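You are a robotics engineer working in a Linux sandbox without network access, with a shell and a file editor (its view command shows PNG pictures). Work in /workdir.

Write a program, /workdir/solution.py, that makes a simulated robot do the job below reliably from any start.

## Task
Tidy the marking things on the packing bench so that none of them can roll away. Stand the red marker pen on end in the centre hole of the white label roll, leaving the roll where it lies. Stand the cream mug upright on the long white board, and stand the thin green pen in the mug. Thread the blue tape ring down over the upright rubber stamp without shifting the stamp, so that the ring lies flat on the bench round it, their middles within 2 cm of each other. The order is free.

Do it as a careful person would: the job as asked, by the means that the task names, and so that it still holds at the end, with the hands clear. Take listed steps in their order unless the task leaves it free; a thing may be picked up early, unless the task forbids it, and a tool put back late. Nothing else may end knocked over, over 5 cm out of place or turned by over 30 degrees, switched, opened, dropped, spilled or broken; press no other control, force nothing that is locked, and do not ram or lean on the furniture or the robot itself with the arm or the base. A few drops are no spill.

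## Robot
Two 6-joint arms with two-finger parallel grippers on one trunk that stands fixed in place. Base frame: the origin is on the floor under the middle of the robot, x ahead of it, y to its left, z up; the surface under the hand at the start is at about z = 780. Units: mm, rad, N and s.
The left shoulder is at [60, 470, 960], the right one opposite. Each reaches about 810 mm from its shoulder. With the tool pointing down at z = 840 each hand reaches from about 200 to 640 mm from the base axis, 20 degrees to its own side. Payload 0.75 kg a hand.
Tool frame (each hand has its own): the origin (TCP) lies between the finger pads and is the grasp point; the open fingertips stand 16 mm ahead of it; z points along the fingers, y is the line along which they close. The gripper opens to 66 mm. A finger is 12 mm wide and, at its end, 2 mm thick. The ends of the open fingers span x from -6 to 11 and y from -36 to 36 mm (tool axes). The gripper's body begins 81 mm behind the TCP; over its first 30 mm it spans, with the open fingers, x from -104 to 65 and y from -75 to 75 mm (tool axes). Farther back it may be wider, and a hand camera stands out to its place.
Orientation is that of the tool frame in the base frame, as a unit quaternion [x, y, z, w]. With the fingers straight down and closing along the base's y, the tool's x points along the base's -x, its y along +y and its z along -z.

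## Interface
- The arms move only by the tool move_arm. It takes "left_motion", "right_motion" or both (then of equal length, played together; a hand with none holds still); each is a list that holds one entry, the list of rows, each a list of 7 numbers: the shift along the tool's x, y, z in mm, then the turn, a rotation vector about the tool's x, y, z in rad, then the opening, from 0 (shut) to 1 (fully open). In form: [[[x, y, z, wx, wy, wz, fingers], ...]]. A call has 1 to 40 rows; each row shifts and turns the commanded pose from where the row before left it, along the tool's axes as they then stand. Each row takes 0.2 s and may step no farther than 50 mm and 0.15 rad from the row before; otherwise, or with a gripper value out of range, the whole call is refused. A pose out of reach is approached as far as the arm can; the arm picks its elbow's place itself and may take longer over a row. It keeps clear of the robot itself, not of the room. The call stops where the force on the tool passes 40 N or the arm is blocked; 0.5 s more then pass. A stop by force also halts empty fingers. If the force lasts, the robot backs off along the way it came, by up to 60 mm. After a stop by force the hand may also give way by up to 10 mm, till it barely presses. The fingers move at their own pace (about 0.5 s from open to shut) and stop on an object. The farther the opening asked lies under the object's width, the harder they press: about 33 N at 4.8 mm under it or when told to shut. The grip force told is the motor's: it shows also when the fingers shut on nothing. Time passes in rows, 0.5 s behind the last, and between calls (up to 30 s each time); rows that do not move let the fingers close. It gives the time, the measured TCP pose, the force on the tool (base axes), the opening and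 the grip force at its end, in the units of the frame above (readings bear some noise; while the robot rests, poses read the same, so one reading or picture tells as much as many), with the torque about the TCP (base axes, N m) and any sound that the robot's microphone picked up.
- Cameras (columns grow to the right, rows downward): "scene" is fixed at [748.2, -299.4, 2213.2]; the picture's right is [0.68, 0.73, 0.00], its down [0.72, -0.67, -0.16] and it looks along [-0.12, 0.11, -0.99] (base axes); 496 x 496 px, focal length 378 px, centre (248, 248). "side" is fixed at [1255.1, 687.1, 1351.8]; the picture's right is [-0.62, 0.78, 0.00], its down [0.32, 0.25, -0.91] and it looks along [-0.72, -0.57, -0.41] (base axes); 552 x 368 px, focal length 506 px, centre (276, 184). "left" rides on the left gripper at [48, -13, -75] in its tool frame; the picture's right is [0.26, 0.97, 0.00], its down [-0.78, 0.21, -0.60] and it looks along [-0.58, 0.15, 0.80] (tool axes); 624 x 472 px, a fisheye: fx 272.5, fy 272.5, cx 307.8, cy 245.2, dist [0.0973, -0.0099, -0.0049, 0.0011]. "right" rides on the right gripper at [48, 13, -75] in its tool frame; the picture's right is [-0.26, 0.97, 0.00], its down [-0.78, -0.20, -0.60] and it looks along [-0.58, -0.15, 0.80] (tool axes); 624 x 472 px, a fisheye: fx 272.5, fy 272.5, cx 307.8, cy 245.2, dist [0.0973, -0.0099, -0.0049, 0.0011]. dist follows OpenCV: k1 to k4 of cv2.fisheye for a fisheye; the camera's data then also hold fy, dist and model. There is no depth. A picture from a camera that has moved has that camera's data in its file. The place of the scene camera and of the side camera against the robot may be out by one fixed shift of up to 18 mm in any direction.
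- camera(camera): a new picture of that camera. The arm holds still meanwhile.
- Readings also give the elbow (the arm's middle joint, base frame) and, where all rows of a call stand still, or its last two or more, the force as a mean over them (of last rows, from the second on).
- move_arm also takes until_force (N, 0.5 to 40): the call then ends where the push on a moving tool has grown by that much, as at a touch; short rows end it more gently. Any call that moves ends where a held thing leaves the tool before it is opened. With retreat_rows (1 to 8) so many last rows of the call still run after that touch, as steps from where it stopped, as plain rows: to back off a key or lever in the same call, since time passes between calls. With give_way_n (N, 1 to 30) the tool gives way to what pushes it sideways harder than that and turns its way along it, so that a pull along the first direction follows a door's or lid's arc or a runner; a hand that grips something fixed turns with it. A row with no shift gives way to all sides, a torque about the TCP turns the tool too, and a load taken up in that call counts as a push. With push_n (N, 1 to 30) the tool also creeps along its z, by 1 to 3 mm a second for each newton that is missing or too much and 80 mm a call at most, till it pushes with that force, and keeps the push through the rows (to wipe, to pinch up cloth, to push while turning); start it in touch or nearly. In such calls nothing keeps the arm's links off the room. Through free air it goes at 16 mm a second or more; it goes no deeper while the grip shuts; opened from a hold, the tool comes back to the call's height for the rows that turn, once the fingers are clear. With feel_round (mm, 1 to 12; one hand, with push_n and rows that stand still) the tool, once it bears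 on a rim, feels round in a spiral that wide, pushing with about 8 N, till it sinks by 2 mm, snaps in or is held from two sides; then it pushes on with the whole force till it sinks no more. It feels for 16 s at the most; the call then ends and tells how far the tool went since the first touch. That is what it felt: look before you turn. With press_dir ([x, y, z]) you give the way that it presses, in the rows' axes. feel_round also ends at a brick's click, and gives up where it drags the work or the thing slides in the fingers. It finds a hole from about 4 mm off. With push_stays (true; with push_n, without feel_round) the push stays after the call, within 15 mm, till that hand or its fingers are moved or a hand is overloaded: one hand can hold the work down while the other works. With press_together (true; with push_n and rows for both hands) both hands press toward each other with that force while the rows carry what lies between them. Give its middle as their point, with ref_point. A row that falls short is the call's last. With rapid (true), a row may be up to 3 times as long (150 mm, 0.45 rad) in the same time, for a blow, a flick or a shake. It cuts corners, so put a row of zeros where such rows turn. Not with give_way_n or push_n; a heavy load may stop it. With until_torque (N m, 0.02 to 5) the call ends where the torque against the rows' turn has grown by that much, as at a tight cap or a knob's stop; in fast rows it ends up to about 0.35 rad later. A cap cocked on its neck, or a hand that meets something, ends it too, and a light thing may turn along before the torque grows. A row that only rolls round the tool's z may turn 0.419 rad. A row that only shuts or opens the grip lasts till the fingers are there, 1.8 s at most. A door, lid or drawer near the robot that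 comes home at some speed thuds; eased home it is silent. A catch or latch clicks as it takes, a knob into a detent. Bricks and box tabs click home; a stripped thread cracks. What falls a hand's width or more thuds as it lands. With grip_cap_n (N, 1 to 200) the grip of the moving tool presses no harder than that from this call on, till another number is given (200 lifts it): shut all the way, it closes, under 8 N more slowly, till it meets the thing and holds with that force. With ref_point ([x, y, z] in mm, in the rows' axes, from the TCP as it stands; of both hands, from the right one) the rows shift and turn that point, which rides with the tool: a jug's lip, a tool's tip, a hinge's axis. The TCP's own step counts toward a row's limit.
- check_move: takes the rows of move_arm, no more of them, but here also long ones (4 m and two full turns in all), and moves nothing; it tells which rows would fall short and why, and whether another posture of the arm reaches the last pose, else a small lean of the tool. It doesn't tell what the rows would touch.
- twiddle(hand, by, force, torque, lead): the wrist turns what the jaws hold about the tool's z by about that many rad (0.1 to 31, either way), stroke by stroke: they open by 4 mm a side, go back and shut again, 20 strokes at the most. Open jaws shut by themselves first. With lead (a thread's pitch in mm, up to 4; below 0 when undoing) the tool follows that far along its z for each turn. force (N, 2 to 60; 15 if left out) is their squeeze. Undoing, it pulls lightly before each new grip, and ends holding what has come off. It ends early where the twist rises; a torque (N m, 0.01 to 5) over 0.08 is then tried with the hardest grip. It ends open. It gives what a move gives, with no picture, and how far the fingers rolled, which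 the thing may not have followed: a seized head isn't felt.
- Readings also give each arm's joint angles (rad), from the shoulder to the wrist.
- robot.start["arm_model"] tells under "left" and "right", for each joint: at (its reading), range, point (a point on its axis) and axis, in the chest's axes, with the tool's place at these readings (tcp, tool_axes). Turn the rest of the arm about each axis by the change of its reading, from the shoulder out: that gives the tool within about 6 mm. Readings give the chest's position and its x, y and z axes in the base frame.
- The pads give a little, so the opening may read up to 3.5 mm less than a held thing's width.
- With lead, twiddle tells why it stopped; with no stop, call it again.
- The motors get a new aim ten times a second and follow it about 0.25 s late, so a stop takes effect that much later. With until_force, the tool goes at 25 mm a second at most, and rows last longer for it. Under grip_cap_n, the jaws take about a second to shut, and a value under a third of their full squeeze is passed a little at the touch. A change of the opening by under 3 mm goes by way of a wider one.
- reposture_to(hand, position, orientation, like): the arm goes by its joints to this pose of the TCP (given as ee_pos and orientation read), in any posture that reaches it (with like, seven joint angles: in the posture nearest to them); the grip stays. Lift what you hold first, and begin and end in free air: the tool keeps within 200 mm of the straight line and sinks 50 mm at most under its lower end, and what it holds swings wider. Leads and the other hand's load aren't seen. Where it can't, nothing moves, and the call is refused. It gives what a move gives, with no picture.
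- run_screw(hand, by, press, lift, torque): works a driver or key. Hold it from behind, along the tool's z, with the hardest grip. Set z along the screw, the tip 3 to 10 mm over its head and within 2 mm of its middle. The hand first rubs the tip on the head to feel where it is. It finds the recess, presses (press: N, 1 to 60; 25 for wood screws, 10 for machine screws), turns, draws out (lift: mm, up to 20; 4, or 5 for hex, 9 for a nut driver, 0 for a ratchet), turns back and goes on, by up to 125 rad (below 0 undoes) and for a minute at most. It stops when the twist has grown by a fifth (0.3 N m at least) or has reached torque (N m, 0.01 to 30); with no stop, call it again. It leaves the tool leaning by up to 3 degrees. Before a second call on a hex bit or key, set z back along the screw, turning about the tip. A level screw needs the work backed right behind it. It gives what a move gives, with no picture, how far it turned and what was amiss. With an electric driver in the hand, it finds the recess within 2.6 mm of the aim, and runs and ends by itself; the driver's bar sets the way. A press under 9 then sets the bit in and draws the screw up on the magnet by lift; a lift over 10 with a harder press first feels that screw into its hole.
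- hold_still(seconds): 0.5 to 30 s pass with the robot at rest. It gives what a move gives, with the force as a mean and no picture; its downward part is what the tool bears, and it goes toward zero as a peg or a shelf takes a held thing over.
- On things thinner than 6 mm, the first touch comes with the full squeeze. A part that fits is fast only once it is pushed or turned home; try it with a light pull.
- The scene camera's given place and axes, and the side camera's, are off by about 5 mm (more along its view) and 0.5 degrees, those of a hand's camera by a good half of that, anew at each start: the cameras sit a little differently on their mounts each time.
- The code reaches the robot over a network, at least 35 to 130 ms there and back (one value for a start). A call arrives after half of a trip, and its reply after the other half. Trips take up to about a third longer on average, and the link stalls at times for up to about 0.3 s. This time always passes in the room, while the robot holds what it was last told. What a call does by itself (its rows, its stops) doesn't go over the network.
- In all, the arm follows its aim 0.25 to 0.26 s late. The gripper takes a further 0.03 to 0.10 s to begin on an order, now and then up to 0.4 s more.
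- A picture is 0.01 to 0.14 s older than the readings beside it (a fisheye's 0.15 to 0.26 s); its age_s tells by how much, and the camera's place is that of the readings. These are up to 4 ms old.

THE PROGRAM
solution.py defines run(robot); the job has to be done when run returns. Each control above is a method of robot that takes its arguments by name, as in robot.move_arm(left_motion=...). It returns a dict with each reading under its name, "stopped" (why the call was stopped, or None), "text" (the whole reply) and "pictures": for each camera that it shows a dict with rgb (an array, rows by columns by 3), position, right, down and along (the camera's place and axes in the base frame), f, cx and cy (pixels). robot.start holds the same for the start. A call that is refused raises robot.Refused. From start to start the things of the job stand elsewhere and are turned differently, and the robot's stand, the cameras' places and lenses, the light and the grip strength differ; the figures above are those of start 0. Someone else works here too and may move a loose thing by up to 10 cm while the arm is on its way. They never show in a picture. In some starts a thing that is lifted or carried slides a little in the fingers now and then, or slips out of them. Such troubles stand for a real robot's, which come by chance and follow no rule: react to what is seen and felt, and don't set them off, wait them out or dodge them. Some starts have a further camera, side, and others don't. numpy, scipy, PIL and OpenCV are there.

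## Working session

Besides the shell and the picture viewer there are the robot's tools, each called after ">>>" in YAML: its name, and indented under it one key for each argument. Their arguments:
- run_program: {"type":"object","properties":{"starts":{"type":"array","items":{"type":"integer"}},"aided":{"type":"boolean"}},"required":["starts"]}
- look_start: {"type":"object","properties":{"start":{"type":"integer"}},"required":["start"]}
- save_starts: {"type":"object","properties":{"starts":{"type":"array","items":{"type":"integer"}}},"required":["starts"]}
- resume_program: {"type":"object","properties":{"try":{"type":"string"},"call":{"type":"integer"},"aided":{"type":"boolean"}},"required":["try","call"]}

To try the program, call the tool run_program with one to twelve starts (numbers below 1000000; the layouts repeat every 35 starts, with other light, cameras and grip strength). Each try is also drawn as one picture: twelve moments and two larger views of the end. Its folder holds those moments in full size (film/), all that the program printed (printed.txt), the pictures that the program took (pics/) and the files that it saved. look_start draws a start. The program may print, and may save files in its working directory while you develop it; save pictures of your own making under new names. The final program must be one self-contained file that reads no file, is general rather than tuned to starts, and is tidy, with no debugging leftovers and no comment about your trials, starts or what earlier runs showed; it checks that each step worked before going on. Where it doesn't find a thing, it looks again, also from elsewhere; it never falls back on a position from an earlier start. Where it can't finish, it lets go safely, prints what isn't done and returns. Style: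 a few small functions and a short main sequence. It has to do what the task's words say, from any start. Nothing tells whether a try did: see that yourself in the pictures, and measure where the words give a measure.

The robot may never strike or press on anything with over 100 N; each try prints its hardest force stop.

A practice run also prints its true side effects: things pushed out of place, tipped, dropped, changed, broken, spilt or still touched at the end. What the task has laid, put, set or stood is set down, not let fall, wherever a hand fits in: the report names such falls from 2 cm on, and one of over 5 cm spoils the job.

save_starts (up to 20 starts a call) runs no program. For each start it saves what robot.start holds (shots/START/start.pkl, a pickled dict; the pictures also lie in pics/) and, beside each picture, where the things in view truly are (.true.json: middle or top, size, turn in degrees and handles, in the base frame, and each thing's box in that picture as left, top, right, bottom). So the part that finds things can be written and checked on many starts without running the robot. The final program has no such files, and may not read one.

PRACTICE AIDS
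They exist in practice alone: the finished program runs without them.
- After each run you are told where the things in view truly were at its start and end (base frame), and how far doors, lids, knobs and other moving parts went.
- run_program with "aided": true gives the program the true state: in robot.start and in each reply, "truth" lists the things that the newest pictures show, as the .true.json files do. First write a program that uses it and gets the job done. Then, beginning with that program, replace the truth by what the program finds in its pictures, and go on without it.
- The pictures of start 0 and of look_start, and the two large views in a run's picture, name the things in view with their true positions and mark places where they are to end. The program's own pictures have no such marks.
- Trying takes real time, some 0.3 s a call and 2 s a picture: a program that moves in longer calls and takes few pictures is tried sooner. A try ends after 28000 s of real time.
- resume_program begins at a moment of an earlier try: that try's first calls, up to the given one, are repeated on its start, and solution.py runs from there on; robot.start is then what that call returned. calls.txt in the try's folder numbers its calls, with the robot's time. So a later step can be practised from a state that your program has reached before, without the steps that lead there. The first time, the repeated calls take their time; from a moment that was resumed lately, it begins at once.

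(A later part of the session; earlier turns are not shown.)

```bash
cd /workdir && cat src/f_plan.py src/g_cell.py
```

```text
# ---------------------------------------------------------------- choosing grips and ways

# tools: the tool's possible poses in the thing's frame. Then the openings to approach, to hold and to let go,
# and the least and the most width that is read while the thing is held.
# sway: the cost of rolling the forearm with it, which tilts it on the way.
Grips = namedtuple("Grips", "tools costs approach hold release widths sway", defaults=[0])
# poses: the thing's possible poses in the target's frame. stages: heights above them at which to look and correct.
# leeway: how nearly the place has to be met. slack: the tilt from which the thing rights itself as it is let go.
Goal = namedtuple("Goal", "target poses costs stages leeway slack", defaults=[0])
Plan = namedtuple("Plan", "cost hand grip spot")
FURNITURE = [box((-300, -2000, 0), (2000, 2000, BENCH_Z)), box((-300, -600, 0), (178, 600, 833)),
             box((-300, -45, 0), (100, 45, 2000))]
BODY = np.r_[grid(np.linspace(-104, 65, 9), np.linspace(-75, 75, 7), [-81, -111]), grid([-45, 45], [-45, 45], [-160, -220])]
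# The point in the tool's frame that its camera sees best.
SIGHT = np.array([6, 0, 192])
TIPS = np.radians([0, 5, 10, 15])


def finger_points(width):
    heights = np.arange(15, -81, -8)
    sections = np.transpose([np.interp(heights, FINGER[::-1, 0], column) for column in FINGER[::-1].T])
    corners = np.vstack([finger_corners(sections, width, side) for side in (1, -1)])
    return np.linspace(corners[:, :2], corners[:, 2:], 4).reshape(-1, 3)


def clearance(points, things, furniture=FURNITURE):
    """The least distance of each set of points from the things and the furniture."""
    gaps = [solid(points) for solid in furniture] + [distance_to(name, pose, points) for name, pose in things.items()]
    return np.min(gaps, axis=(0, -1))


def crowding(tools, width, things):
    """The cost of the hand's nearness to anything at these tool poses; the fingers may touch the bench."""
    fingers = clearance(apply(tools, finger_points(width)), things, FURNITURE[1:])
    body = clearance(apply(tools, BODY), things)
    return 3 * ramp(fingers, 15, 0) ** 2 + 3 * ramp(body, 30, 0) ** 2 + np.where((fingers < 2) | (body < 6), np.inf, 0)


def strain(arm, tools, heights):
    """The cost of the joints' nearness to their limits at these tool poses and at some heights above them."""
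    q = np.array([inverse(arm.shoulder, raised(tools, height)) for height in (0, *heights)])
    room = np.minimum(q - JOINT_LOW, JOINT_HIGH - q).min(axis=0) / [1, 0.25, 0.9, 1, 1, 1]
    unfit = (room.min(axis=-1) < 0.12) | (np.ptp(q, axis=0).max(axis=-1) > 1.2)
    return ramp(room, 0.7, 0) ** 2 @ [1, 1, 4, 1, 1, 1] + np.where(unfit, np.inf, 0)


def leaning(side, degrees):
    """Tool axes that close along y; with a positive lean the camera is on the upper side."""
    return turn(Z, side * np.pi) @ FINGERS_DOWN @ turn(Y, np.radians(degrees))


def rim_grips():
    """Grips on the mug's wall, away from its handle; leaning fingers hold the curved wall only by their very ends."""
    bearing, side, lean = grid(np.arange(60, 301, 20), [0, 1], np.arange(0, -61, -5)).T
    heights = np.interp(-lean, [0, 30, 60], [87, 89, 98])
    tools = turn(Z, np.radians(bearing - 90)) @ raised(frame(36 * Y), heights) @ leaning(side, lean)
    costs = (lean / 45) ** 2 + 17 * ramp(-lean, 30, 60) ** 2 + ((bearing - 180) / 240) ** 2
    return Grips(tools, costs, 36, 0, 28, (2.5, 11), 2)


def inside_grips():
    """Grips that spread the fingers inside the tape ring."""
    heading, lean = grid(around(8), np.arange(-20, 21, 5)).T
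    tools = turn(Z, heading) @ frame(25 * Z) @ leaning(0, lean) @ frame([-3, 0, 4])
    return Grips(tools, (lean / 15) ** 2, 30, FULL_OPENING, 46, (47, 63.5))


def rod_grips(radius, depth, spots, best_spot):
    """Grips across a lying rod, with the fingertips this deep below its axis."""
    spot, side, lean = grid(spots, [0, 1], np.arange(-35, 36, 5)).T
    tips = frame(np.c_[spot, 0 * spot, 4.5 * np.abs(np.sin(np.radians(lean))) - depth])
    tools = turn(Y, -np.pi / 2) @ tips @ leaning(side, lean) @ frame([-3, 0, -15])
    costs = ((np.abs(lean) - 30) / 25) ** 2 + 0.5 * (lean < 0) + ((np.abs(spot) - best_spot) / 40) ** 2
    return Grips(tools, costs, 2 * radius + 24, 0, 2 * radius + 22, (2 * radius - 6, 2 * radius + 4))


def on_board():
    x, y, heading = grid([-30, -20, -10, 0, 10, 20, 30], np.linspace(-136, 136, 17), around(24)).T
    margin = np.minimum(71 - np.abs(x), 186 - np.abs(y))
    return Goal("board", frame(np.c_[x, y, 0 * x + 16]) @ turn(Z, heading), 3 * ramp(margin, 75, 40) ** 3, (22,), 8, 0.3)


def in_mug():
    heading, slant, end = grid(around(36), np.radians(np.arange(-20, 21, 5)), [0, np.pi]).T
    poses = frame(50 * Z) @ turn(Z, heading) @ turn(Y, slant) @ frame(np.outer(71 - 43 / np.cos(slant), Z)) @ turn(Y, end)
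    return Goal("mug", poses, (slant / 0.44) ** 2, (105, 45), 5)


def centred(target, height, stages):
    return Goal(target, frame(height * Z) @ turn(Z, around(72)), np.zeros(72), stages, 1)


def on_bench(name, things):
    """Free places to lay a thing down, best where both arms reach."""
    x, y, heading = grid(np.arange(240, 441, 25), np.arange(-360, 361, 30), around(12)).T
    poses = frame(np.c_[x, y, 0 * x + BENCH_Z]) @ turn(Z, heading) @ SHAPES[name].rest
    room = clearance(apply(poses, hull(name)[::3]), things, FURNITURE[1:])
    costs = np.abs(y) / 50 + x / 200 + 3 * ramp(room, 50, 15) ** 2
    return Goal(None, poses[room > 15], costs[room > 15], (25,), 4)


def tipped(grip, angle):
    """The pose of a mug that is tipped on the edge of its base towards the hand, which then need not reach so far."""
    away = unit(np.cross(grip[:3, 1], Z))
    return frame(-35 * away) @ turn(np.cross(away, Z), angle) @ frame(35 * away)


def choose(arm, pose, grips, goal, things):
    """The best pair of a grip on the thing at this pose and a spot for it; with no pose it is held already."""
    tools, costs, target = grips.tools, grips.costs, things.get(goal.target, frame())
    if pose is not None:
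        costs = costs + strain(arm, pose @ tools, (50, 100))
        fit = np.isfinite(costs)
        tools, costs = tools[fit], costs[fit] + crowding(pose @ tools[fit], grips.approach, things)
    best = Plan(np.inf, arm.hand, None, None)
    options = [(cost + 12 * tip, grip, tip) for cost, grip in zip(costs, tools) for tip in TIPS[TIPS <= goal.slack]]
    for cost, grip, tip in sorted(options, key=lambda option: option[0]):
        if cost + goal.costs.min() >= best.cost:
            break
        places = target @ goal.poses @ (tipped(grip, tip) @ grip)
        ways = inverse(arm.shoulder, places) - (arm.q if pose is None else inverse(arm.shoulder, pose @ grip))
        totals = cost + goal.costs + 0.15 * norm(ways, axis=1) + grips.sway * ways[:, 3] ** 2
        open_spots = np.flatnonzero(totals < best.cost)
        totals[open_spots] += strain(arm, places[open_spots], goal.stages[:1])
        for j in np.argsort(totals)[:80]:
            if totals[j] >= best.cost:
                break
            total = totals[j] + crowding(places[j], grips.release, things)
            if total < best.cost:
                best = Plan(total, arm.hand, grip, goal.poses[j] @ tipped(grip, tip))
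    return best


def viewpoint(arm, point, best_lean, load, things):
    """The best tool pose from which the hand's camera sees a point, near the present posture, and its cost."""
    heading, lean = grid(around(24), np.arange(-60, 41, 10)).T
    tools = frame(point) @ turn(Z, heading) @ leaning(0, lean) @ frame(-SIGHT)
    costs = strain(arm, tools, ()) + 0.3 * norm(inverse(arm.shoulder, tools) - arm.q, axis=1)
    costs += 9 * ramp(clearance(apply(tools, load), things), 40, 10) + (0 if best_lean is None else ((lean - best_lean) / 25) ** 2)
    return costs.min(), tools[costs.argmin()]


# ---------------------------------------------------------------- the robot at its bench

PARKING = {"left": (270, 560, 1040), "right": (270, -560, 1040)}
LOOKOUTS = [(330, 0), (330, 230), (330, 460), (520, 350), (560, 120), (520, -150), (330, -230), (400, -450)]
FROM_ABOVE, FROM_ASIDE = 10, -20


class Cell:
    """The robot, with what it knows of the bench. One arm works at a time, while the other is parked."""

    def __init__(self, robot):
        self.robot, self.arms = robot, {hand: Arm(robot, hand) for hand in PARKING}
        self.map, self.hand, self.view, self.gripped = Map(self.arms), "left", None, None
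        for camera in ("scene", *self.arms):
            self.study(View(camera, robot.start["pictures"][camera]), SHAPES)

    @property
    def arm(self):
        return self.arms[self.hand]

    @property
    def tool(self):
        return self.map.tool(self.hand)

    def study(self, view, sought):
        """Learn from a picture, searching it for the sought things; returns the names of all that were seen."""
        self.view = view
        if view.camera in self.arms:
            arm = self.arms[view.camera]
            arm.note(view.read_pose @ inv(arm.mount))
            self.map.drift(view.camera)
            self.map.calibrate_mount(view, arm.width)
            view.hide_fingers(inv(self.map.camera(view)) @ self.map.tool(view.camera), arm.width)
        return {name for name in SHAPES if self.map.observe(view, name, name in sought)}

    def look(self, *sought, camera=None):
        camera = camera or self.hand
        return self.study(View(camera, self.robot.camera(camera=camera)["pictures"][camera]), sought)

    def joints(self, tool):
        """The joint readings at which the tool truly has this pose."""
        q = inverse(self.arm.shoulder, tool)
        for _ in range(3):
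            q = inverse(self.arm.shoulder, tool @ inv(self.map.correction(self.hand, q)))
        return q

    def in_hand(self, name, slack=0):
        """The held thing's pose in the tool's frame; a turn in the fingers by less than the slack is left out."""
        pose = inv(self.tool) @ self.map.pose(name)
        if slack and norm(step_between(self.gripped, pose)[3:]) < slack:
            pose[:3, :3] = self.gripped[:3, :3]
        return pose

    def load(self):
        """Points that span the hand and what it holds, in the tool's frame."""
        held = [apply(self.in_hand(name), hull(name)) for name in self.map.holder]
        return np.vstack([BODY[::2], finger_points(FULL_OPENING)[::5], *held])

    def move(self, tool, pace=0.5):
        """Move the tool in a straight line."""
        line = self.tool @ twist(np.outer(np.linspace(1 / 6, 1, 6), step_between(self.tool, tool)))
        self.arm.follow([self.joints(pose) for pose in line], pace)

    def rise(self, height):
        """Move the tool straight up; from a touch it comes short at first."""
        goal = raised(self.tool, height)
        for _ in range(2):
            if goal[2, 3] - self.tool[2, 3] > 10:
                self.move(goal, 0.4)

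    def settle(self, tool, within):
        """Correct the tool's place, in free air, until it is this near the pose."""
        for _ in range(3):
            if norm((self.tool - tool)[:3, 3] * [1, 1, 0.3]) > within or apart(self.tool, tool) > 4 * within:
                self.move(tool)

    def travel(self, tool):
        """Go to a pose by the joints, rising as far as the hand and its load need to clear what is on the way."""
        arm, heights = self.arm, np.arange(0, 160, 10)
        path = np.linspace(arm.q, self.joints(tool), 24)
        tools = np.array([forward(arm.shoulder, q)[0] @ self.map.correction(self.hand, q) for q in path])
        gaps = clearance(apply(raised(tools, heights[:, None]), self.load()), self.map.resting())
        lifts = np.max((gaps < np.clip(gaps[0, [0, -1]].min() - 3, 10, 25)) * (heights[:, None] + 10), axis=0)
        lifts = maximum_filter1d(np.minimum(np.maximum.accumulate(lifts), np.maximum.accumulate(lifts[::-1])[::-1]), 7)
        lifts = uniform_filter1d(lifts.astype(float), 5)
        lifted = [inverse(arm.shoulder, raised(forward(arm.shoulder, q)[0], lift)) for q, lift in zip(path, lifts)]
        arm.follow(np.unwrap([*lifted[1:], path[-1]], axis=0), 0.7 if self.map.holder else 1.0)

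    def park(self, hand):
        self.hand = hand
        if norm(self.arm.pose[:3, 3] - PARKING[hand]) > 60:
            self.travel(frame(PARKING[hand]) @ FINGERS_DOWN)

    def use(self, hand):
        self.park("left" if hand == "right" else "right")
        self.hand = hand

    def look_at(self, point, lean, *sought):
        """Look at a point from close by, with the hand that holds something or else with the one that does it best."""
        views = {hand: viewpoint(self.arms[hand], point, lean, self.load(), self.map.resting())
                 for hand in self.map.holder.values() or self.arms}
        hand = min(views, key=lambda hand: views[hand][0] + 1.5 * (hand != self.hand))
        if np.isinf(views[hand][0]):
            return self.look(*sought, camera="scene")
        self.use(hand)
        self.travel(views[hand][1])
        return self.look(*sought)

    def inspect(self, name, lean, *sought):
        points = apply(self.map.pose(name), hull(name))
        return self.look_at(np.r_[self.map.pose(name)[:2, 3], points[:, 2].max() - 10], lean, *sought)

    def locate(self, name):
        """Make sure that a thing's place is known, looking from more and more places."""
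        if name in self.map.anchors or name in self.look(name) or name in self.look(name, camera="scene"):
            return
        for x, y in LOOKOUTS:
            if name in self.look_at((x, y, BENCH_Z + 90), 0, name) or name in self.look(name, camera="scene"):
                return
        raise Trouble(f"the {name} is nowhere to be seen")
```

```bash
cd /workdir && cat src/h_work.py
```

```text
# ---------------------------------------------------------------- the job

Job = namedtuple("Job", "words grips goal")
JOBS = {
    "mug": Job("stand the mug on the board", rim_grips(), on_board()),
    "pen": Job("stand the pen in the mug", rod_grips(5, 5.5, [-45, -37, 37, 45], 37), in_mug()),
    "tape": Job("thread the tape ring over the stamp", inside_grips(), centred("stamp", 0, (90, 27, 8))),
    "marker": Job("stand the marker in the roll", rod_grips(8.7, 7.5, [-10, 5, 20, 35], 5), centred("roll", 67.5, (50, 30))),
}


def best_plan(cell, name, pose, goal):
    plans = [choose(arm, pose, JOBS[name].grips, goal, cell.map.resting(name)) for arm in cell.arms.values()]
    return min(plans, key=lambda plan: plan.cost)


def stopover(cell, name):
    """Places on the bench, rated also by how well a thing can be taken on from there to its goal."""
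    bench = on_bench(name, cell.map.resting(name))
    some = np.argsort(bench.costs, kind="stable")[:250:5]
    onward = [best_plan(cell, name, pose, JOBS[name].goal).cost for pose in bench.poses[some]]
    return bench._replace(poses=bench.poses[some], costs=bench.costs[some] + onward)


def prepare(cell, name):
    """See a thing from close by and plan its way: to its goal, or to a place where it can be gripped anew."""
    cell.locate(JOBS[name].goal.target)
    cell.locate(name)
    if name not in cell.inspect(name, FROM_ABOVE, name):
        cell.map.forget(name)
        cell.locate(name)
        cell.inspect(name, FROM_ABOVE, name)
    goal = JOBS[name].goal
    plan = best_plan(cell, name, cell.map.pose(name), goal)
    if plan.grip is None:
        goal = stopover(cell, name)
        plan = best_plan(cell, name, cell.map.pose(name), goal)
    if plan.grip is None:
        raise Trouble(f"neither arm has a way to move the {name}")
    return plan, goal


def approach(cell, name, plan):
    """Bring the fingers to a thing, looking on the way; False if it is no longer where it was."""
    planned = cell.map.pose(name) @ plan.grip
    cell.use(plan.hand)
    cell.arm.opening = JOBS[name].grips.approach
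    cell.travel(raised(planned, 35) @ frame(-50 * Z))
    for leeway, within in ((25, 8), (10, 2.5)):
        if name not in cell.look() or apart(cell.map.pose(name) @ plan.grip, planned) > leeway:
            cell.move(raised(planned, 70))
            return False
        planned = cell.map.pose(name) @ plan.grip
        cell.settle(raised(planned, 32), within)
    cell.move(planned)
    if cell.tool[2, 3] > max(planned[2, 3] + 3, BENCH_Z + 20):
        cell.move(raised(cell.tool, (planned - cell.tool)[2, 3]))
    cell.look()
    return True


def is_held(cell, name):
    least, most = JOBS[name].grips.widths
    return name in cell.map.holder and least < cell.arm.width < most


def pick(cell, name):
    """Grip a thing and lift it a little; returns the goal that it was gripped for."""
    for _ in range(4):
        plan, goal = prepare(cell, name)
        if approach(cell, name, plan):
            break
    else:
        raise Trouble(f"the {name} is never where it was seen")
    cell.arm.grip(JOBS[name].grips.hold)
    cell.map.assume(name, cell.map.pose(name), IN_HAND, cell.hand)
    cell.gripped = cell.in_hand(name)
    if is_held(cell, name):
        cell.rise(28)
        cell.look()
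    if not is_held(cell, name):
        raise Trouble(f"the {name} is not in the hand")
    return goal


def lower(cell, name, goal, spot):
    """Carry the held thing over a spot and lower it in stages; False if it catches on something on the way down."""
    def tool_at(height):
        pose = cell.map.resting().get(goal.target, frame()) @ spot
        return raised(pose, height) @ inv(cell.in_hand(name, goal.slack))

    top = goal.stages[0] + 15
    cell.travel(tool_at(top))
    seen = cell.look() | {None}
    if goal.target not in seen and goal.leeway > 4:
        seen = cell.look(camera="scene")
    if goal.target not in seen:
        if goal.target not in cell.inspect(goal.target, None, goal.target):
            cell.map.forget(goal.target)
            raise Trouble(f"the {goal.target} is not where it was seen")
        cell.travel(tool_at(top))
    for height in (*goal.stages, -1.5 - goal.leeway / 2):
        cell.move(tool_at(height), 0.3)
        cell.look()
        if not is_held(cell, name):
            raise Trouble(f"the {name} has slipped out")
        if (cell.tool - tool_at(max(height, 0)))[2, 3] > 6 + goal.leeway and height != goal.stages[0]:
            cell.rise(top - height)
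            return False
        if height > 20:
            cell.settle(tool_at(height), goal.leeway)
    return True


def let_go(cell, name):
    """Open the fingers and take the hand away upwards."""
    cell.arm.grip(JOBS[name].grips.release)
    if name in cell.map.holder:
        cell.map.assume(name, cell.map.pose(name), IN_HAND)
    cell.rise(np.clip(BENCH_Z + 165 - cell.tool[2, 3], 45, 100))


def place(cell, name, goal):
    """Set the held thing down at a goal."""
    for _ in range(4):
        grips = JOBS[name].grips._replace(tools=[inv(cell.in_hand(name, goal.slack))], costs=[0])
        plan = choose(cell.arm, None, grips, goal, cell.map.resting())
        if plan.spot is not None and lower(cell, name, goal, plan.spot):
            return let_go(cell, name)
    raise Trouble(f"the {name} does not go down at its place")


def empty_hand(cell, name):
    """Lay what the hand still holds on a free place of the bench or, failing that, straight down."""
    if is_held(cell, name):
        try:
            cell.rise(40)
            return place(cell, name, on_bench(name, cell.map.resting()))
        except Trouble:
            if is_held(cell, name):
                drops = np.arange(0, 400, 2)
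                gaps = clearance(apply(raised(cell.map.pose(name), -drops), hull(name)), cell.map.resting())
                cell.arm.drive([cell.joints(raised(cell.tool, -drops[np.argmax(gaps < 0)]))], 0.3)
    if name in cell.map.holder:
        let_go(cell, name)
    elif clearance(apply(cell.tool, cell.load()), cell.map.resting()) < 10:
        cell.rise(50)


def pen_shows_in_mug(cell):
    """Whether there is something green in the mug's mouth in the latest picture."""
    mouth = np.vstack([circle(radius, 95, 4 * radius) for radius in range(2, 32, 2)])
    pose = inv(cell.map.camera(cell.view)) @ cell.map.pose("mug")
    red, green, _ = sample(cell.view.rgb, cell.view.project(apply(pose, mouth))).T
    greenness = (green - red) / (green + 20)
    return np.mean(greenness > np.median(greenness) + 0.18) > 0.015


def is_done(cell, name):
    """Look whether a thing that was last known near its goal now rests there; if it is not seen, it is forgotten."""
    goal = JOBS[name].goal
    if name not in cell.map.anchors or goal.target not in cell.map.anchors:
        return False
    spots = cell.map.pose(goal.target) @ goal.poses
    spot = spots[norm((spots - cell.map.pose(name)) * [30, 30, 30, 1], axis=(1, 2)).argmin()]
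    if norm((spot - cell.map.pose(name))[:2, 3]) > 45:
        return False
    for lean, errors in ((FROM_ASIDE, AT_GOAL), (2 * FROM_ASIDE, SLID)):
        cell.map.assume(name, spot, errors)
        seen = cell.inspect(name, lean)
        if name == "pen" and "mug" in seen and pen_shows_in_mug(cell):
            return True
        if name != "pen" and name in seen:
            misses = (cell.map.pose(goal.target) @ goal.poses - cell.map.pose(name))[:, :3]
            return np.min(norm(misses[..., 3] / [16, 16, 6], axis=1) + norm(misses[..., 2], axis=1)) < 1
    cell.map.forget(name)
    return False


def attempt(cell, name):
    """Move a thing once; returns whether it is at its goal afterwards."""
    for step in (lambda: place(cell, name, pick(cell, name)), lambda: empty_hand(cell, name), lambda: is_done(cell, name)):
        try:
            if step():
                return True
        except (Trouble, cell.robot.Refused) as trouble:
            print(f"While trying to {JOBS[name].words}: {trouble}")
    return False


def run(robot):
    cell, undone = Cell(robot), list(JOBS)
    for name in 2 * list(JOBS):
        ready = name in undone and JOBS[name].goal.target not in undone
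        if ready and any(attempt(cell, name) for _ in range(3)):
            undone.remove(name)
    for name in undone:
        print(f"Not done: {JOBS[name].words}")
    with suppress(Trouble):
        cell.park(cell.hand)
```

```bash
cd /workdir && for s in 37 8; do echo == $s; python3 dev/log.py 021_start$s | grep -B3 -A3 -i "stop" | cut -c1-220; done; echo == 9; python3 dev/log.py 021_start9 0 40 | cut -c1-200
```

```text
== 37
PLAN left board 4.82 lean -30 [-0.46 0.23 1.95 -0.47 1.28 2.24] grip [-35. -2. 89.] -> [730. 247. 890.] -45 [-0.3 0.9 0.9 -0.14 0.55 0.19] 0.0s
#14 l place/lower/travel p[732,240,918] F[6,-2,4] w=5.3 
#15 LOOK8 left [] f0.77 mug* q0.81 [-7.9 6.1 3.4] tilt 21/19|board q0.7 [-4.2 5.5 -1.] tilt 0/0 
#16 l place/lower/move p[728,243,917] F[7,-3,2] w=5.3 STOP@9
#17 l place/lower/move p[724,244,920] F[-16,5,-4] w=5.3 STOP@9
#18 l place/lower/move p[726,248,902] F[24,-7,5] w=5.3  miss [1.2 3.5 -15.2]
#19 LOOK9 left [] f0.78 mug* q0.77 [-7.9 5.9 2.4] tilt 19/17|board q0.81 [-4.2 5.5 -1.] tilt 0/0 
#20 l place/lower/move p[729,246,901] F[2,0,7] w=5.3  miss [-0.2 -0.6 11.7]
== 8
#82 LOOK36 left [] f0.63 marker q1.0 [-2.1 -1.1 -0.3] tilt 90/0 
#83 l pick/approach/move p[232,261,796] F[2,1,13] w=41.0  miss [-0.2 0.1 0.4]
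#84 LOOK37 left [] fNone marker q0.99 [-2. -1.1 -0.3] tilt 90/0 
#85 l pick/grip p[232,261,796] F[-5,2,-2] w=17.2 STOP@1
#86 l pick/grip p[231,261,797] F[-1,-1,2] w=15.6 
#87 l pick/rise/move p[232,261,823] F[1,0,-12] w=15.6  miss [0.6 1.1 -1.8]
#88 LOOK38 left [] f0.62 marker* q1.0 [-3. -0.8 -0.5] tilt 89/1 
== 9
#0 LOOK0 scene ['tape', 'roll', 'stamp', 'marker', 'mug', 'board', 'pen'] fNone mug q0.98 [19.1 5.6 0.5] tilt 0/0|board q1.0 [17.7 5.8 -1.] tilt 0/0
#0 LOOK1 left ['tape', 'roll', 'stamp', 'marker', 'mug', 'board', 'pen'] f1.0 mug q0.82 [4.8 -2.7 0.6] tilt 0/0|board q0.98 [7.7 -1. -1.] tilt 0/0
#0 LOOK2 right ['tape', 'roll', 'stamp', 'marker', 'mug', 'board', 'pen'] f1.0 board q1.0 [7. -1.2 -1.] tilt 0/0MISSED ['mug']
#1 r insp/use/park/travel p[269,-556,1035] F[13,-4,6] w=65.9 
#2 l prepare/prepare/insp/travel p[320,441,1053] F[13,-1,5] w=65.9 
#3 LOOK3 left ['mug'] f1.0 mug q0.76 [0.9 -1.6 0.6] tilt 0/0 
PLAN left board 6.6 lean -35 [-0.52 0.19 2.15 0.5 1.25 -2.51] grip [-34. -12. 90.] -> [682. 96. 892.] -50 [-0.57 0.96 0.81 0.22 0.51 -0.28] 3.4s
PLAN none right board 0.0s
#4 l pick/approach/travel p[335,390,952] F[2,0,6] w=35.9 
#5 LOOK4 left [] f0.9 mug q0.84 [0.9 -1.5 0.6] tilt 0/0 
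#6 l pick/approach/settle/move p[330,419,906] F[1,-2,6] w=35.9  miss [-0.2 -2.3 0.6]
#7 LOOK5 left [] f0.95 mug q0.99 [1.1 -2.5 0.6] tilt 0/0 
#8 l pick/approach/settle/move p[330,420,906] F[2,0,5] w=35.9  miss [-0.1 0.3 -0.2]
#9 l pick/approach/move p[331,420,874] F[2,-2,6] w=35.9  miss [1.4 -0.5 0.7]
#10 LOOK6 left [] f0.72 mug q1.0 [1.8 -2.8 0.6] tilt 0/0 
#11 l pick/grip p[330,420,873] F[4,-3,6] w=6.2 
#12 l pick/rise/move p[330,421,898] F[0,1,-13] w=6.2  miss [-0.4 0.8 -3.9]
#13 LOOK7 left [] fNone mug* q1.0 [2.3 -0.8 -0.4] tilt 1/1 
PLAN left board 5.51 lean -38 [-0.53 0.17 2.09 0.49 1.38 -2.53] grip [-32. -13. 90.] -> [685. 96. 892.] -50 [-0.57 0.97 0.8 0.21 0.5 -0.27] 0.0s
#14 l place/lower/travel p[439,326,898] F[13,-9,-4] w=0.0 stopped in row 10 (left hand): the held thing left the tool; the commanded pose is now the measured one 
While trying to stand the mug on the board: the left arm stopped in row 10 (left hand): the held thing left the tool; the commanded pose is now the measured one
#15 l empty_hand/let_go/grip p[439,328,898] F[9,-6,-5] w=28.1 
#16 l empty_hand/let_go/rise/move p[436,330,951] F[1,1,-8] w=28.1  miss [-2.6 2.7 4.4]
DONE? mug False
#17 l prepare/prepare/insp/travel p[384,359,1097] F[5,-2,-4] w=28.1 
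#18 LOOK8 left ['mug'] f0.7 mug q0.94 [34.1 4.1 0.6] tilt 0/0 
PLAN left board 6.04 lean -35 [-0.7 0.16 2.19 0.48 1.25 -2.53] grip [-28. 23. 90.] -> [703. 157. 893.] -50 [-0.53 0.94 0.86 0.52 0.56 -0.68] 4.3s
PLAN none right board 0.0s
#19 l pick/approach/travel p[304,348,953] F[2,-1,6] w=35.9 
#20 LOOK9 left [] f0.93 mug q0.78 [33.9 5.1 0.6] tilt 0/0 
#21 l pick/approach/settle/move p[304,377,906] F[0,-2,5] w=35.9  miss [-0.4 -0.2 -0.3]
#22 LOOK10 left [] f0.87 
#23 l pick/approach/move p[305,377,944] F[0,0,-10] w=35.9  miss [-0.5 0.8 -1.5]
#24 l prepare/prepare/insp/travel p[321,414,1062] F[1,-2,-6] w=35.9 
#25 LOOK11 left ['mug'] f0.75 mug q0.89 [-0.7 -1.4 0.5] tilt 0/0 
PLAN left board 6.45 lean -35 [-0.11 0.53 1.58 -0.55 1.37 2.25] grip [-34. 12. 90.] -> [702. 132. 892.] -50 [-0.45 0.96 0.82 -0.25 0.51 0.32] 4.1s
PLAN none right board 0.0s
#26 l pick/approach/travel p[470,350,943] F[-13,0,0] w=35.9 
#27 LOOK12 left [] f0.87 mug q0.84 [1.6 -1.3 0.7] tilt 0/0|board q1.0 [6. -0.5 -0.9] tilt 0/0
#28 l pick/approach/settle/move p[457,325,908] F[14,0,-2] w=35.9  miss [2.4 0.3 3.4]
#29 LOOK13 left [] f0.9 mug q0.95 [1.9 -1.5 0.8] tilt 0/0|board q1.0 [6.1 -0.7 -0.9] tilt 0/0
#30 l pick/approach/settle/move p[458,326,907] F[13,-2,1] w=35.9  miss [0.8 -0.8 1.6]
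#31 l pick/approach/move p[457,327,869] F[3,-1,6] w=35.9  miss [0.5 0.9 -4.]
#32 LOOK14 left [] f0.7 mug q0.99 [2. -1.6 0.9] tilt 0/0|board q1.0 [6.6 -0.7 -0.8] tilt 0/0
#33 l pick/grip p[457,327,869] F[4,-1,6] w=6.8 
#34 l pick/rise/move p[457,328,894] F[0,-1,-3] w=4.6  miss [-1.2 1.4 -3.8]
#35 LOOK15 left [] f0.77 mug* q0.74 [1.1 -1.8 20.9] tilt 6/7|board q0.98 [6.3 -0.8 -0.8] tilt 0/0 
PLAN left board 5.3 lean -36 [-0.1 0.53 1.5 -0.53 1.47 2.14] grip [-28. 7. 86.] -> [699. 126. 887.] -50 [-0.46 0.97 0.81 -0.25 0.51 0.32] 0.0s
#36 l place/lower/travel p[694,127,910] F[3,-2,3] w=3.5 
#37 LOOK16 left [] f0.87 mug* q0.77 [3.5 -1.3 19.9] tilt 11/6|board q0.95 [4.6 -0.4 -0.8] tilt 0/0 
#38 l place/lower/move p[704,126,912] F[-29,13,-2] w=3.5  miss [0.6 -0.6 0.1]
#39 LOOK17 left [] f0.87 mug* q0.77 [3.2 0.5 16.5] tilt 12/8|board q1.0 [4.7 -0.4 -0.8] tilt 0/0 
#40 l place/lower/move p[709,130,902] F[19,-6,9] w=3.5  miss [6.2 3.7 15.8]
```

>>> run_program:
  starts: [15,16,18,35,36,38,39,40]
  aided: true

```text
start 15: the program ran to its end; ended at 226 s after 108 calls; force stops 0; side effects: none; picture: runs/022_start15/film.png
truly, at the start (base frame, mm): marker pen middle [391.0, 293.0, 789.0], turned 179.0 degrees; large label roll middle [429.0, 89.0, 801.0], turned 1.0 degrees; mug middle [521.0, 460.0, 827.0], turned 101.0 degrees; stop board middle [757.0, 177.0, 789.0], turned -128.0 degrees; pen middle [314.0, -55.0, 785.0], turned -40.0 degrees; masking tape middle [504.0, -226.0, 792.0], turned 164.0 degrees; packing bench top top [600.0, -390.0, 780.0], turned -90.0 degrees; rubber stamp middle [485.0, -107.0, 819.0], turned -90.0 degrees; backing paper strip middle [535.0, 50.0, 780.0], its own corners [[507.0, 132.0, 780.0], [534.0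, -36.0, 781.0], [563.0, -32.0, 781.0], [537.0, 136.0, 780.0]], 100% lying open
truly, at the end (base frame, mm): marker pen middle [430.0, 91.0, 847.0], turned -103.0 degrees; large label roll middle [429.0, 89.0, 801.0], turned 1.0 degrees; mug middle [679.0, 254.0, 845.0], turned 18.0 degrees; stop board middle [757.0, 177.0, 789.0], turned -128.0 degrees; pen middle [666.0, 241.0, 862.0], turned 126.0 degrees; masking tape middle [485.0, -107.0, 792.0], turned 155.0 degrees; packing bench top top [600.0, -390.0, 780.0], turned -90.0 degrees
truly, parts that move: bulb box flap turns from 0 (shut) to 150 (open) degrees: 0 at the start, 0 to 0 on the way, 0 at the end
picks  mug pen tape marker

start 16: the program ran to its end; ended at 214 s after 106 calls; force stops 1, the hardest at 40 N; side effects: none; picture: runs/022_start16/film.png
truly, at the start (base frame, mm): marker pen middle [268.0, 275.0, 789.0], turned -115.0 degrees; large label roll middle [397.0, 49.0, 801.0], turned 90.0 degrees; mug middle [450.0, 226.0, 827.0], turned 162.0 degrees; stop board middle [737.0, 110.0, 788.0], turned 91.0 degrees; pen middle [296.0, 6.0, 785.0], turned 84.0 degrees; masking tape middle [334.0, -173.0, 792.0], turned 180.0 degrees; packing bench top top [550.0, -390.0, 780.0], turned -90.0 degrees; rubber stamp middle [358.0, -61.0, 819.0], turned -90.0 degrees; backing paper strip middle [485.0, 50.0, 780.0], its own corners [[457.0, 132.0, 780.0], [484.0, -36.0, 781.0], [513.0, -32.0, 781.0], [487.0, 136.0, 780.0]], 100% lying open
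truly, at the end (base frame, mm): marker pen middle [398.0, 50.0, 847.0], turned -112.0 degrees; large label roll middle [397.0, 49.0, 801.0], turned 90.0 degrees; mug middle [599.0, 124.0, 843.0], turned 165.0 degrees; stop board middle [737.0, 110.0, 788.0], turned 91.0 degrees; pen middle [632.0, 131.0, 868.0], turned 33.0 degrees; masking tape middle [359.0, -61.0, 792.0], turned -161.0 degrees; packing bench top top [550.0, -390.0, 780.0], turned -90.0 degrees
truly, parts that move: bulb box flap turns from 0 (shut) to 150 (open) degrees: 0 at the start, 0 to 0 on the way, 0 at the end; bulb box flap turns from 0 (shut) to 150 (open) degrees: 0 at the start, 0 to 0 on the way, 0 at the end; bulb box flap turns from 0 (shut) to 150 (open) degrees: 0 at the start, 0 to 0 on the way, 0 at the end; bulb box flap turns from 0 (shut) to 150 (open) degrees: 0 at the start, 0 to 0 on the way, 0 at the end
picks  mug pen tape marker

start 18: the program ran to its end; ended at 239 s after 116 calls; force stops 1, the hardest at 40 N; side effects: none; picture: runs/022_start18/film.png
truly, at the start (base frame, mm): marker pen middle [261.0, 267.0, 789.0], turned -132.0 degrees; large label roll middle [388.0, 43.0, 801.0], turned 68.0 degrees; mug middle [488.0, 429.0, 827.0], turned 14.0 degrees; stop board middle [723.0, 82.0, 789.0], turned 9.0 degrees; pen middle [258.0, -52.0, 785.0], turned 45.0 degrees; masking tape middle [358.0, -320.0, 792.0], turned -159.0 degrees; packing bench top top [550.0, -440.0, 780.0], turned -90.0 degrees; rubber stamp middle [364.0, -99.0, 819.0], turned -90.0 degrees; backing paper strip middle [485.0, 0.0, 780.0], its own corners [[457.0, 82.0, 780.0], [484.0, -86.0, 781.0], [513.0, -82.0, 781.0], [487.0, 86.0, 780.0]],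 100% lying open
truly, at the end (base frame, mm): marker pen middle [388.0, 45.0, 847.0], turned -115.0 degrees; large label roll middle [388.0, 43.0, 801.0], turned 68.0 degrees; mug middle [698.0, 214.0, 845.0], turned 78.0 degrees; stop board middle [723.0, 82.0, 789.0], turned 9.0 degrees; pen middle [672.0, 184.0, 873.0], turned -145.0 degrees; masking tape middle [365.0, -99.0, 792.0], turned -128.0 degrees; packing bench top top [550.0, -440.0, 780.0], turned -90.0 degrees
truly, parts that move: cartoner's emergency stop slides from 0 (shut) to 8 (open) mm: 0 at the start, 0 to 0 on the way, 0 at the end; bulb box flap turns from 0 (shut) to 150 (open) degrees: 0 at the start, 0 to 0 on the way, 0 at the end; bulb box flap turns from 0 (shut) to 150 (open) degrees: 0 at the start, 0 to 0 on the way, 0 at the end; bulb box flap turns from 0 (shut) to 150 (open) degrees: 0 at the start, 0 to 0 on the way, 0 at the end
picks  mug mug pen tape marker

start 35: the program ran to its end; ended at 238 s after 111 calls; force stops 0; side effects: none; picture: runs/022_start35/film.png
truly, at the start (base frame, mm): marker pen middle [236.0, 150.0, 789.0], turned -104.0 degrees; large label roll middle [361.0, 46.0, 801.0], turned -70.0 degrees; mug middle [480.0, 424.0, 827.0], turned 81.0 degrees; stop board middle [730.0, 118.0, 788.0], turned -66.0 degrees; pen middle [313.0, -84.0, 785.0], turned -54.0 degrees; masking tape middle [435.0, -300.0, 792.0], turned -25.0 degrees; packing bench top top [550.0, -440.0, 780.0], turned -90.0 degrees; rubber stamp middle [441.0, -140.0, 819.0], turned -90.0 degrees; backing paper strip middle [485.0, 0.0, 780.0], its own corners [[457.0, 82.0, 780.0], [484.0, -86.0, 781.0], [513.0, -82.0, 781.0], [487.0, 86.0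, 780.0]], 100% lying open
truly, at the end (base frame, mm): marker pen middle [364.0, 46.0, 847.0], turned -116.0 degrees; large label roll middle [361.0, 46.0, 801.0], turned -70.0 degrees; mug middle [628.0, 69.0, 843.0], turned -22.0 degrees; stop board middle [730.0, 118.0, 788.0], turned -66.0 degrees; pen middle [628.0, 90.0, 869.0], turned -144.0 degrees; masking tape middle [442.0, -140.0, 792.0], turned 0.0 degrees; packing bench top top [550.0, -440.0, 780.0], turned -90.0 degrees
truly, parts that move: cartoner's emergency stop slides from 0 (shut) to 8 (open) mm: 0 at the start, 0 to 0 on the way, 0 at the end; bulb box flap turns from 0 (shut) to 150 (open) degrees: 0 at the start, 0 to 0 on the way, 0 at the end; bulb box flap turns from 0 (shut) to 150 (open) degrees: 0 at the start, 0 to 0 on the way, 0 at the end; bulb box flap turns from 0 (shut) to 150 (open) degrees: 0 at the start, 0 to 0 on the way, 0 at the end; bulb box flap turns from 0 (shut) to 150 (open) degrees: 0 at the start, 0 to 0 on the way, 0 at the end
picks  mug pen tape marker

start 36: the program ran to its end; ended at 372 s after 96 calls; force stops 0; side effects: none; picture: runs/022_start36/film.png
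truly, at the start (base frame, mm): marker pen middle [402.0, 356.0, 789.0], turned 124.0 degrees; large label roll middle [410.0, 200.0, 801.0], turned -90.0 degrees; mug middle [368.0, 479.0, 827.0], turned 9.0 degrees; stop board middle [799.0, 294.0, 788.0], turned 98.0 degrees; pen middle [323.0, 134.0, 785.0], turned 77.0 degrees; masking tape middle [298.0, -229.0, 792.0], turned -165.0 degrees; packing bench top top [550.0, -290.0, 780.0], turned -90.0 degrees; paper scrap middle [469.0, -668.0, 780.0], turned -90.0 degrees
truly, at the end (base frame, mm): marker pen middle [409.0, 197.0, 847.0], turned 1.0 degrees; large label roll middle [410.0, 200.0, 801.0], turned -90.0 degrees; mug middle [368.0, 479.0, 827.0], turned 9.0 degrees; stop board middle [799.0, 294.0, 788.0], turned 98.0 degrees; pen middle [323.0, 134.0, 785.0], turned 77.0 degrees; masking tape middle [491.0, -19.0, 792.0], turned 145.0 degrees; packing bench top top [550.0, -290.0, 780.0], turned -90.0 degrees; paper scrap middle [469.0, -668.0, 780.0], turned -90.0 degrees
truly, parts that move: bulb box flap turns from 0 (shut) to 150 (open) degrees: 0 at the start, 0 to 0 on the way, 0 at the end; bulb box flap turns from 0 (shut) to 150 (open) degrees: 0 at the start, 0 to 0 on the way, 0 at the end; bulb box flap turns from 0 (shut) to 150 (open) degrees: 0 at the start, 0 to 0 on the way, 0 at the end; bulb box flap turns from 0 (shut) to 150 (open) degrees: 0 at the start, 0 to 0 on the way, 0 at the end
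#3 While trying to stand the mug on the board: neither arm has a way to move the mug
#5 While trying to stand the mug on the board: neither arm has a way to move the mug
#7 While trying to stand the mug on the board: neither arm has a way to move the mug
#18 While trying to thread the tape ring over the stamp: the tape is not in the hand
#58 While trying to stand the marker in the roll: the marker is not in the hand
#91 While trying to stand the mug on the board: neither arm has a way to move the mug
#93 While trying to stand the mug on the board: neither arm has a way to move the mug
#95 While trying to stand the mug on the board: neither arm has a way to move the mug
#95 Not done: stand the mug on the board
#95 Not done: stand the pen in the mug
picks  mug mug mug tape tape marker marker mug mug mug

start 38: the program ran to its end; ended at 224 s after 107 calls; force stops 0; side effects: none; picture: runs/022_start38/film.png
truly, at the start (base frame, mm): marker pen middle [334.0, 136.0, 789.0], turned -110.0 degrees; large label roll middle [442.0, 84.0, 801.0], turned 5.0 degrees; mug middle [369.0, 343.0, 827.0], turned -108.0 degrees; stop board middle [721.0, 248.0, 789.0], turned 94.0 degrees; pen middle [417.0, -36.0, 785.0], turned 10.0 degrees; masking tape middle [302.0, -150.0, 792.0], turned 95.0 degrees; packing bench top top [600.0, -390.0, 780.0], turned -90.0 degrees; rubber stamp middle [493.0, -172.0, 819.0], turned -90.0 degrees; backing paper strip middle [535.0, 50.0, 780.0], its own corners [[507.0, 132.0, 780.0], [534.0, -36.0, 781.0], [563.0, -32.0, 781.0], [537.0, 136.0, 780.0]], 100% lying open
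truly, at the end (base frame, mm): marker pen middle [439.0, 87.0, 847.0], turned -95.0 degrees; large label roll middle [442.0, 84.0, 801.0], turned 5.0 degrees; mug middle [613.0, 225.0, 844.0], turned -43.0 degrees; stop board middle [721.0, 248.0, 789.0], turned 94.0 degrees; pen middle [593.0, 216.0, 871.0], turned 71.0 degrees; masking tape middle [492.0, -171.0, 792.0], turned 64.0 degrees; packing bench top top [600.0, -390.0, 780.0], turned -90.0 degrees
picks  mug pen tape marker

start 39: the program ran to its end; ended at 233 s after 116 calls; force stops 0; side effects: none; picture: runs/022_start39/film.png
truly, at the start (base frame, mm): marker pen middle [288.0, 378.0, 789.0], turned -151.0 degrees; large label roll middle [319.0, 168.0, 801.0], turned -84.0 degrees; mug middle [455.0, 453.0, 827.0], turned 107.0 degrees; stop board middle [790.0, 286.0, 788.0], turned -98.0 degrees; pen middle [263.0, -4.0, 785.0], turned -58.0 degrees; masking tape middle [252.0, -217.0, 792.0], turned -22.0 degrees; packing bench top top [550.0, -290.0, 780.0], turned -90.0 degrees; rubber stamp middle [440.0, -30.0, 819.0], turned -90.0 degrees; backing paper strip middle [485.0, 150.0, 780.0], its own corners [[457.0, 232.0, 780.0], [484.0, 64.0, 781.0], [513.0, 68.0, 781.0], [487.0, 236.0, 780.0]], 100% lying open
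truly, at the end (base frame, mm): marker pen middle [319.0, 169.0, 847.0], turned -119.0 degrees; large label roll middle [319.0, 168.0, 801.0], turned -84.0 degrees; mug middle [688.0, 309.0, 843.0], turned 29.0 degrees; stop board middle [790.0, 286.0, 788.0], turned -98.0 degrees; pen middle [677.0, 307.0, 861.0], turned -119.0 degrees; masking tape middle [441.0, -30.0, 792.0], turned -97.0 degrees; packing bench top top [550.0, -290.0, 780.0], turned -90.0 degrees; paper scrap middle [469.0, -668.0, 780.0], turned -90.0 degrees
truly, parts that move: bulb box flap turns from 0 (shut) to 150 (open) degrees: 0 at the start, 0 to 0 on the way, 0 at the end; bulb box flap turns from 0 (shut) to 150 (open) degrees: 0 at the start, 0 to 0 on the way, 0 at the end; bulb box flap turns from 0 (shut) to 150 (open) degrees: 0 at the start, 0 to 0 on the way, 0 at the end
picks  mug pen tape marker

start 40: the program ran to its end; ended at 252 s after 112 calls; force stops 0; side effects: none; picture: runs/022_start40/film.png
truly, at the start (base frame, mm): marker pen middle [253.0, 153.0, 789.0], turned 110.0 degrees; large label roll middle [366.0, 84.0, 801.0], turned -74.0 degrees; mug middle [329.0, 400.0, 827.0], turned -153.0 degrees; stop board middle [743.0, 168.0, 789.0], turned -167.0 degrees; pen middle [295.0, -26.0, 785.0], turned -3.0 degrees; masking tape middle [371.0, -296.0, 792.0], turned -25.0 degrees; packing bench top top [550.0, -390.0, 780.0], turned -90.0 degrees; backing paper strip middle [485.0, 50.0, 780.0], its own corners [[457.0, 132.0, 780.0], [484.0, -36.0, 781.0], [513.0, -32.0, 781.0], [487.0, 136.0, 780.0]], 100% lying open; rubber stamp middle [542.0, -123.0, 819.0], turned -90.0 degrees
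truly, at the end (base frame, mm): marker pen middle [366.0, 87.0, 847.0], turned -125.0 degrees; large label roll middle [366.0, 84.0, 801.0], turned -74.0 degrees; mug middle [713.0, 267.0, 845.0], turned -73.0 degrees; stop board middle [743.0, 168.0, 789.0], turned -167.0 degrees; pen middle [714.0, 280.0, 862.0], turned 136.0 degrees; masking tape middle [542.0, -121.0, 792.0], turned -64.0 degrees; packing bench top top [550.0, -390.0, 780.0], turned -90.0 degrees
truly, parts that move: bulb box flap turns from 0 (shut) to 150 (open) degrees: 0 at the start, 0 to 0 on the way, 0 at the end; bulb box flap turns from 0 (shut) to 150 (open) degrees: 0 at the start, 0 to 0 on the way, 0 at the end; bulb box flap turns from 0 (shut) to 150 (open) degrees: 0 at the start, 0 to 0 on the way, 0 at the end; bulb box flap turns from 0 (shut) to 150 (open) degrees: 0 at the start, 0 to 0 on the way, 0 at the end; bulb box flap turns from 0 (shut) to 150 (open) degrees: 0 at the start, 0 to 0 on the way, 0 at the end
picks  mug pen tape marker
```

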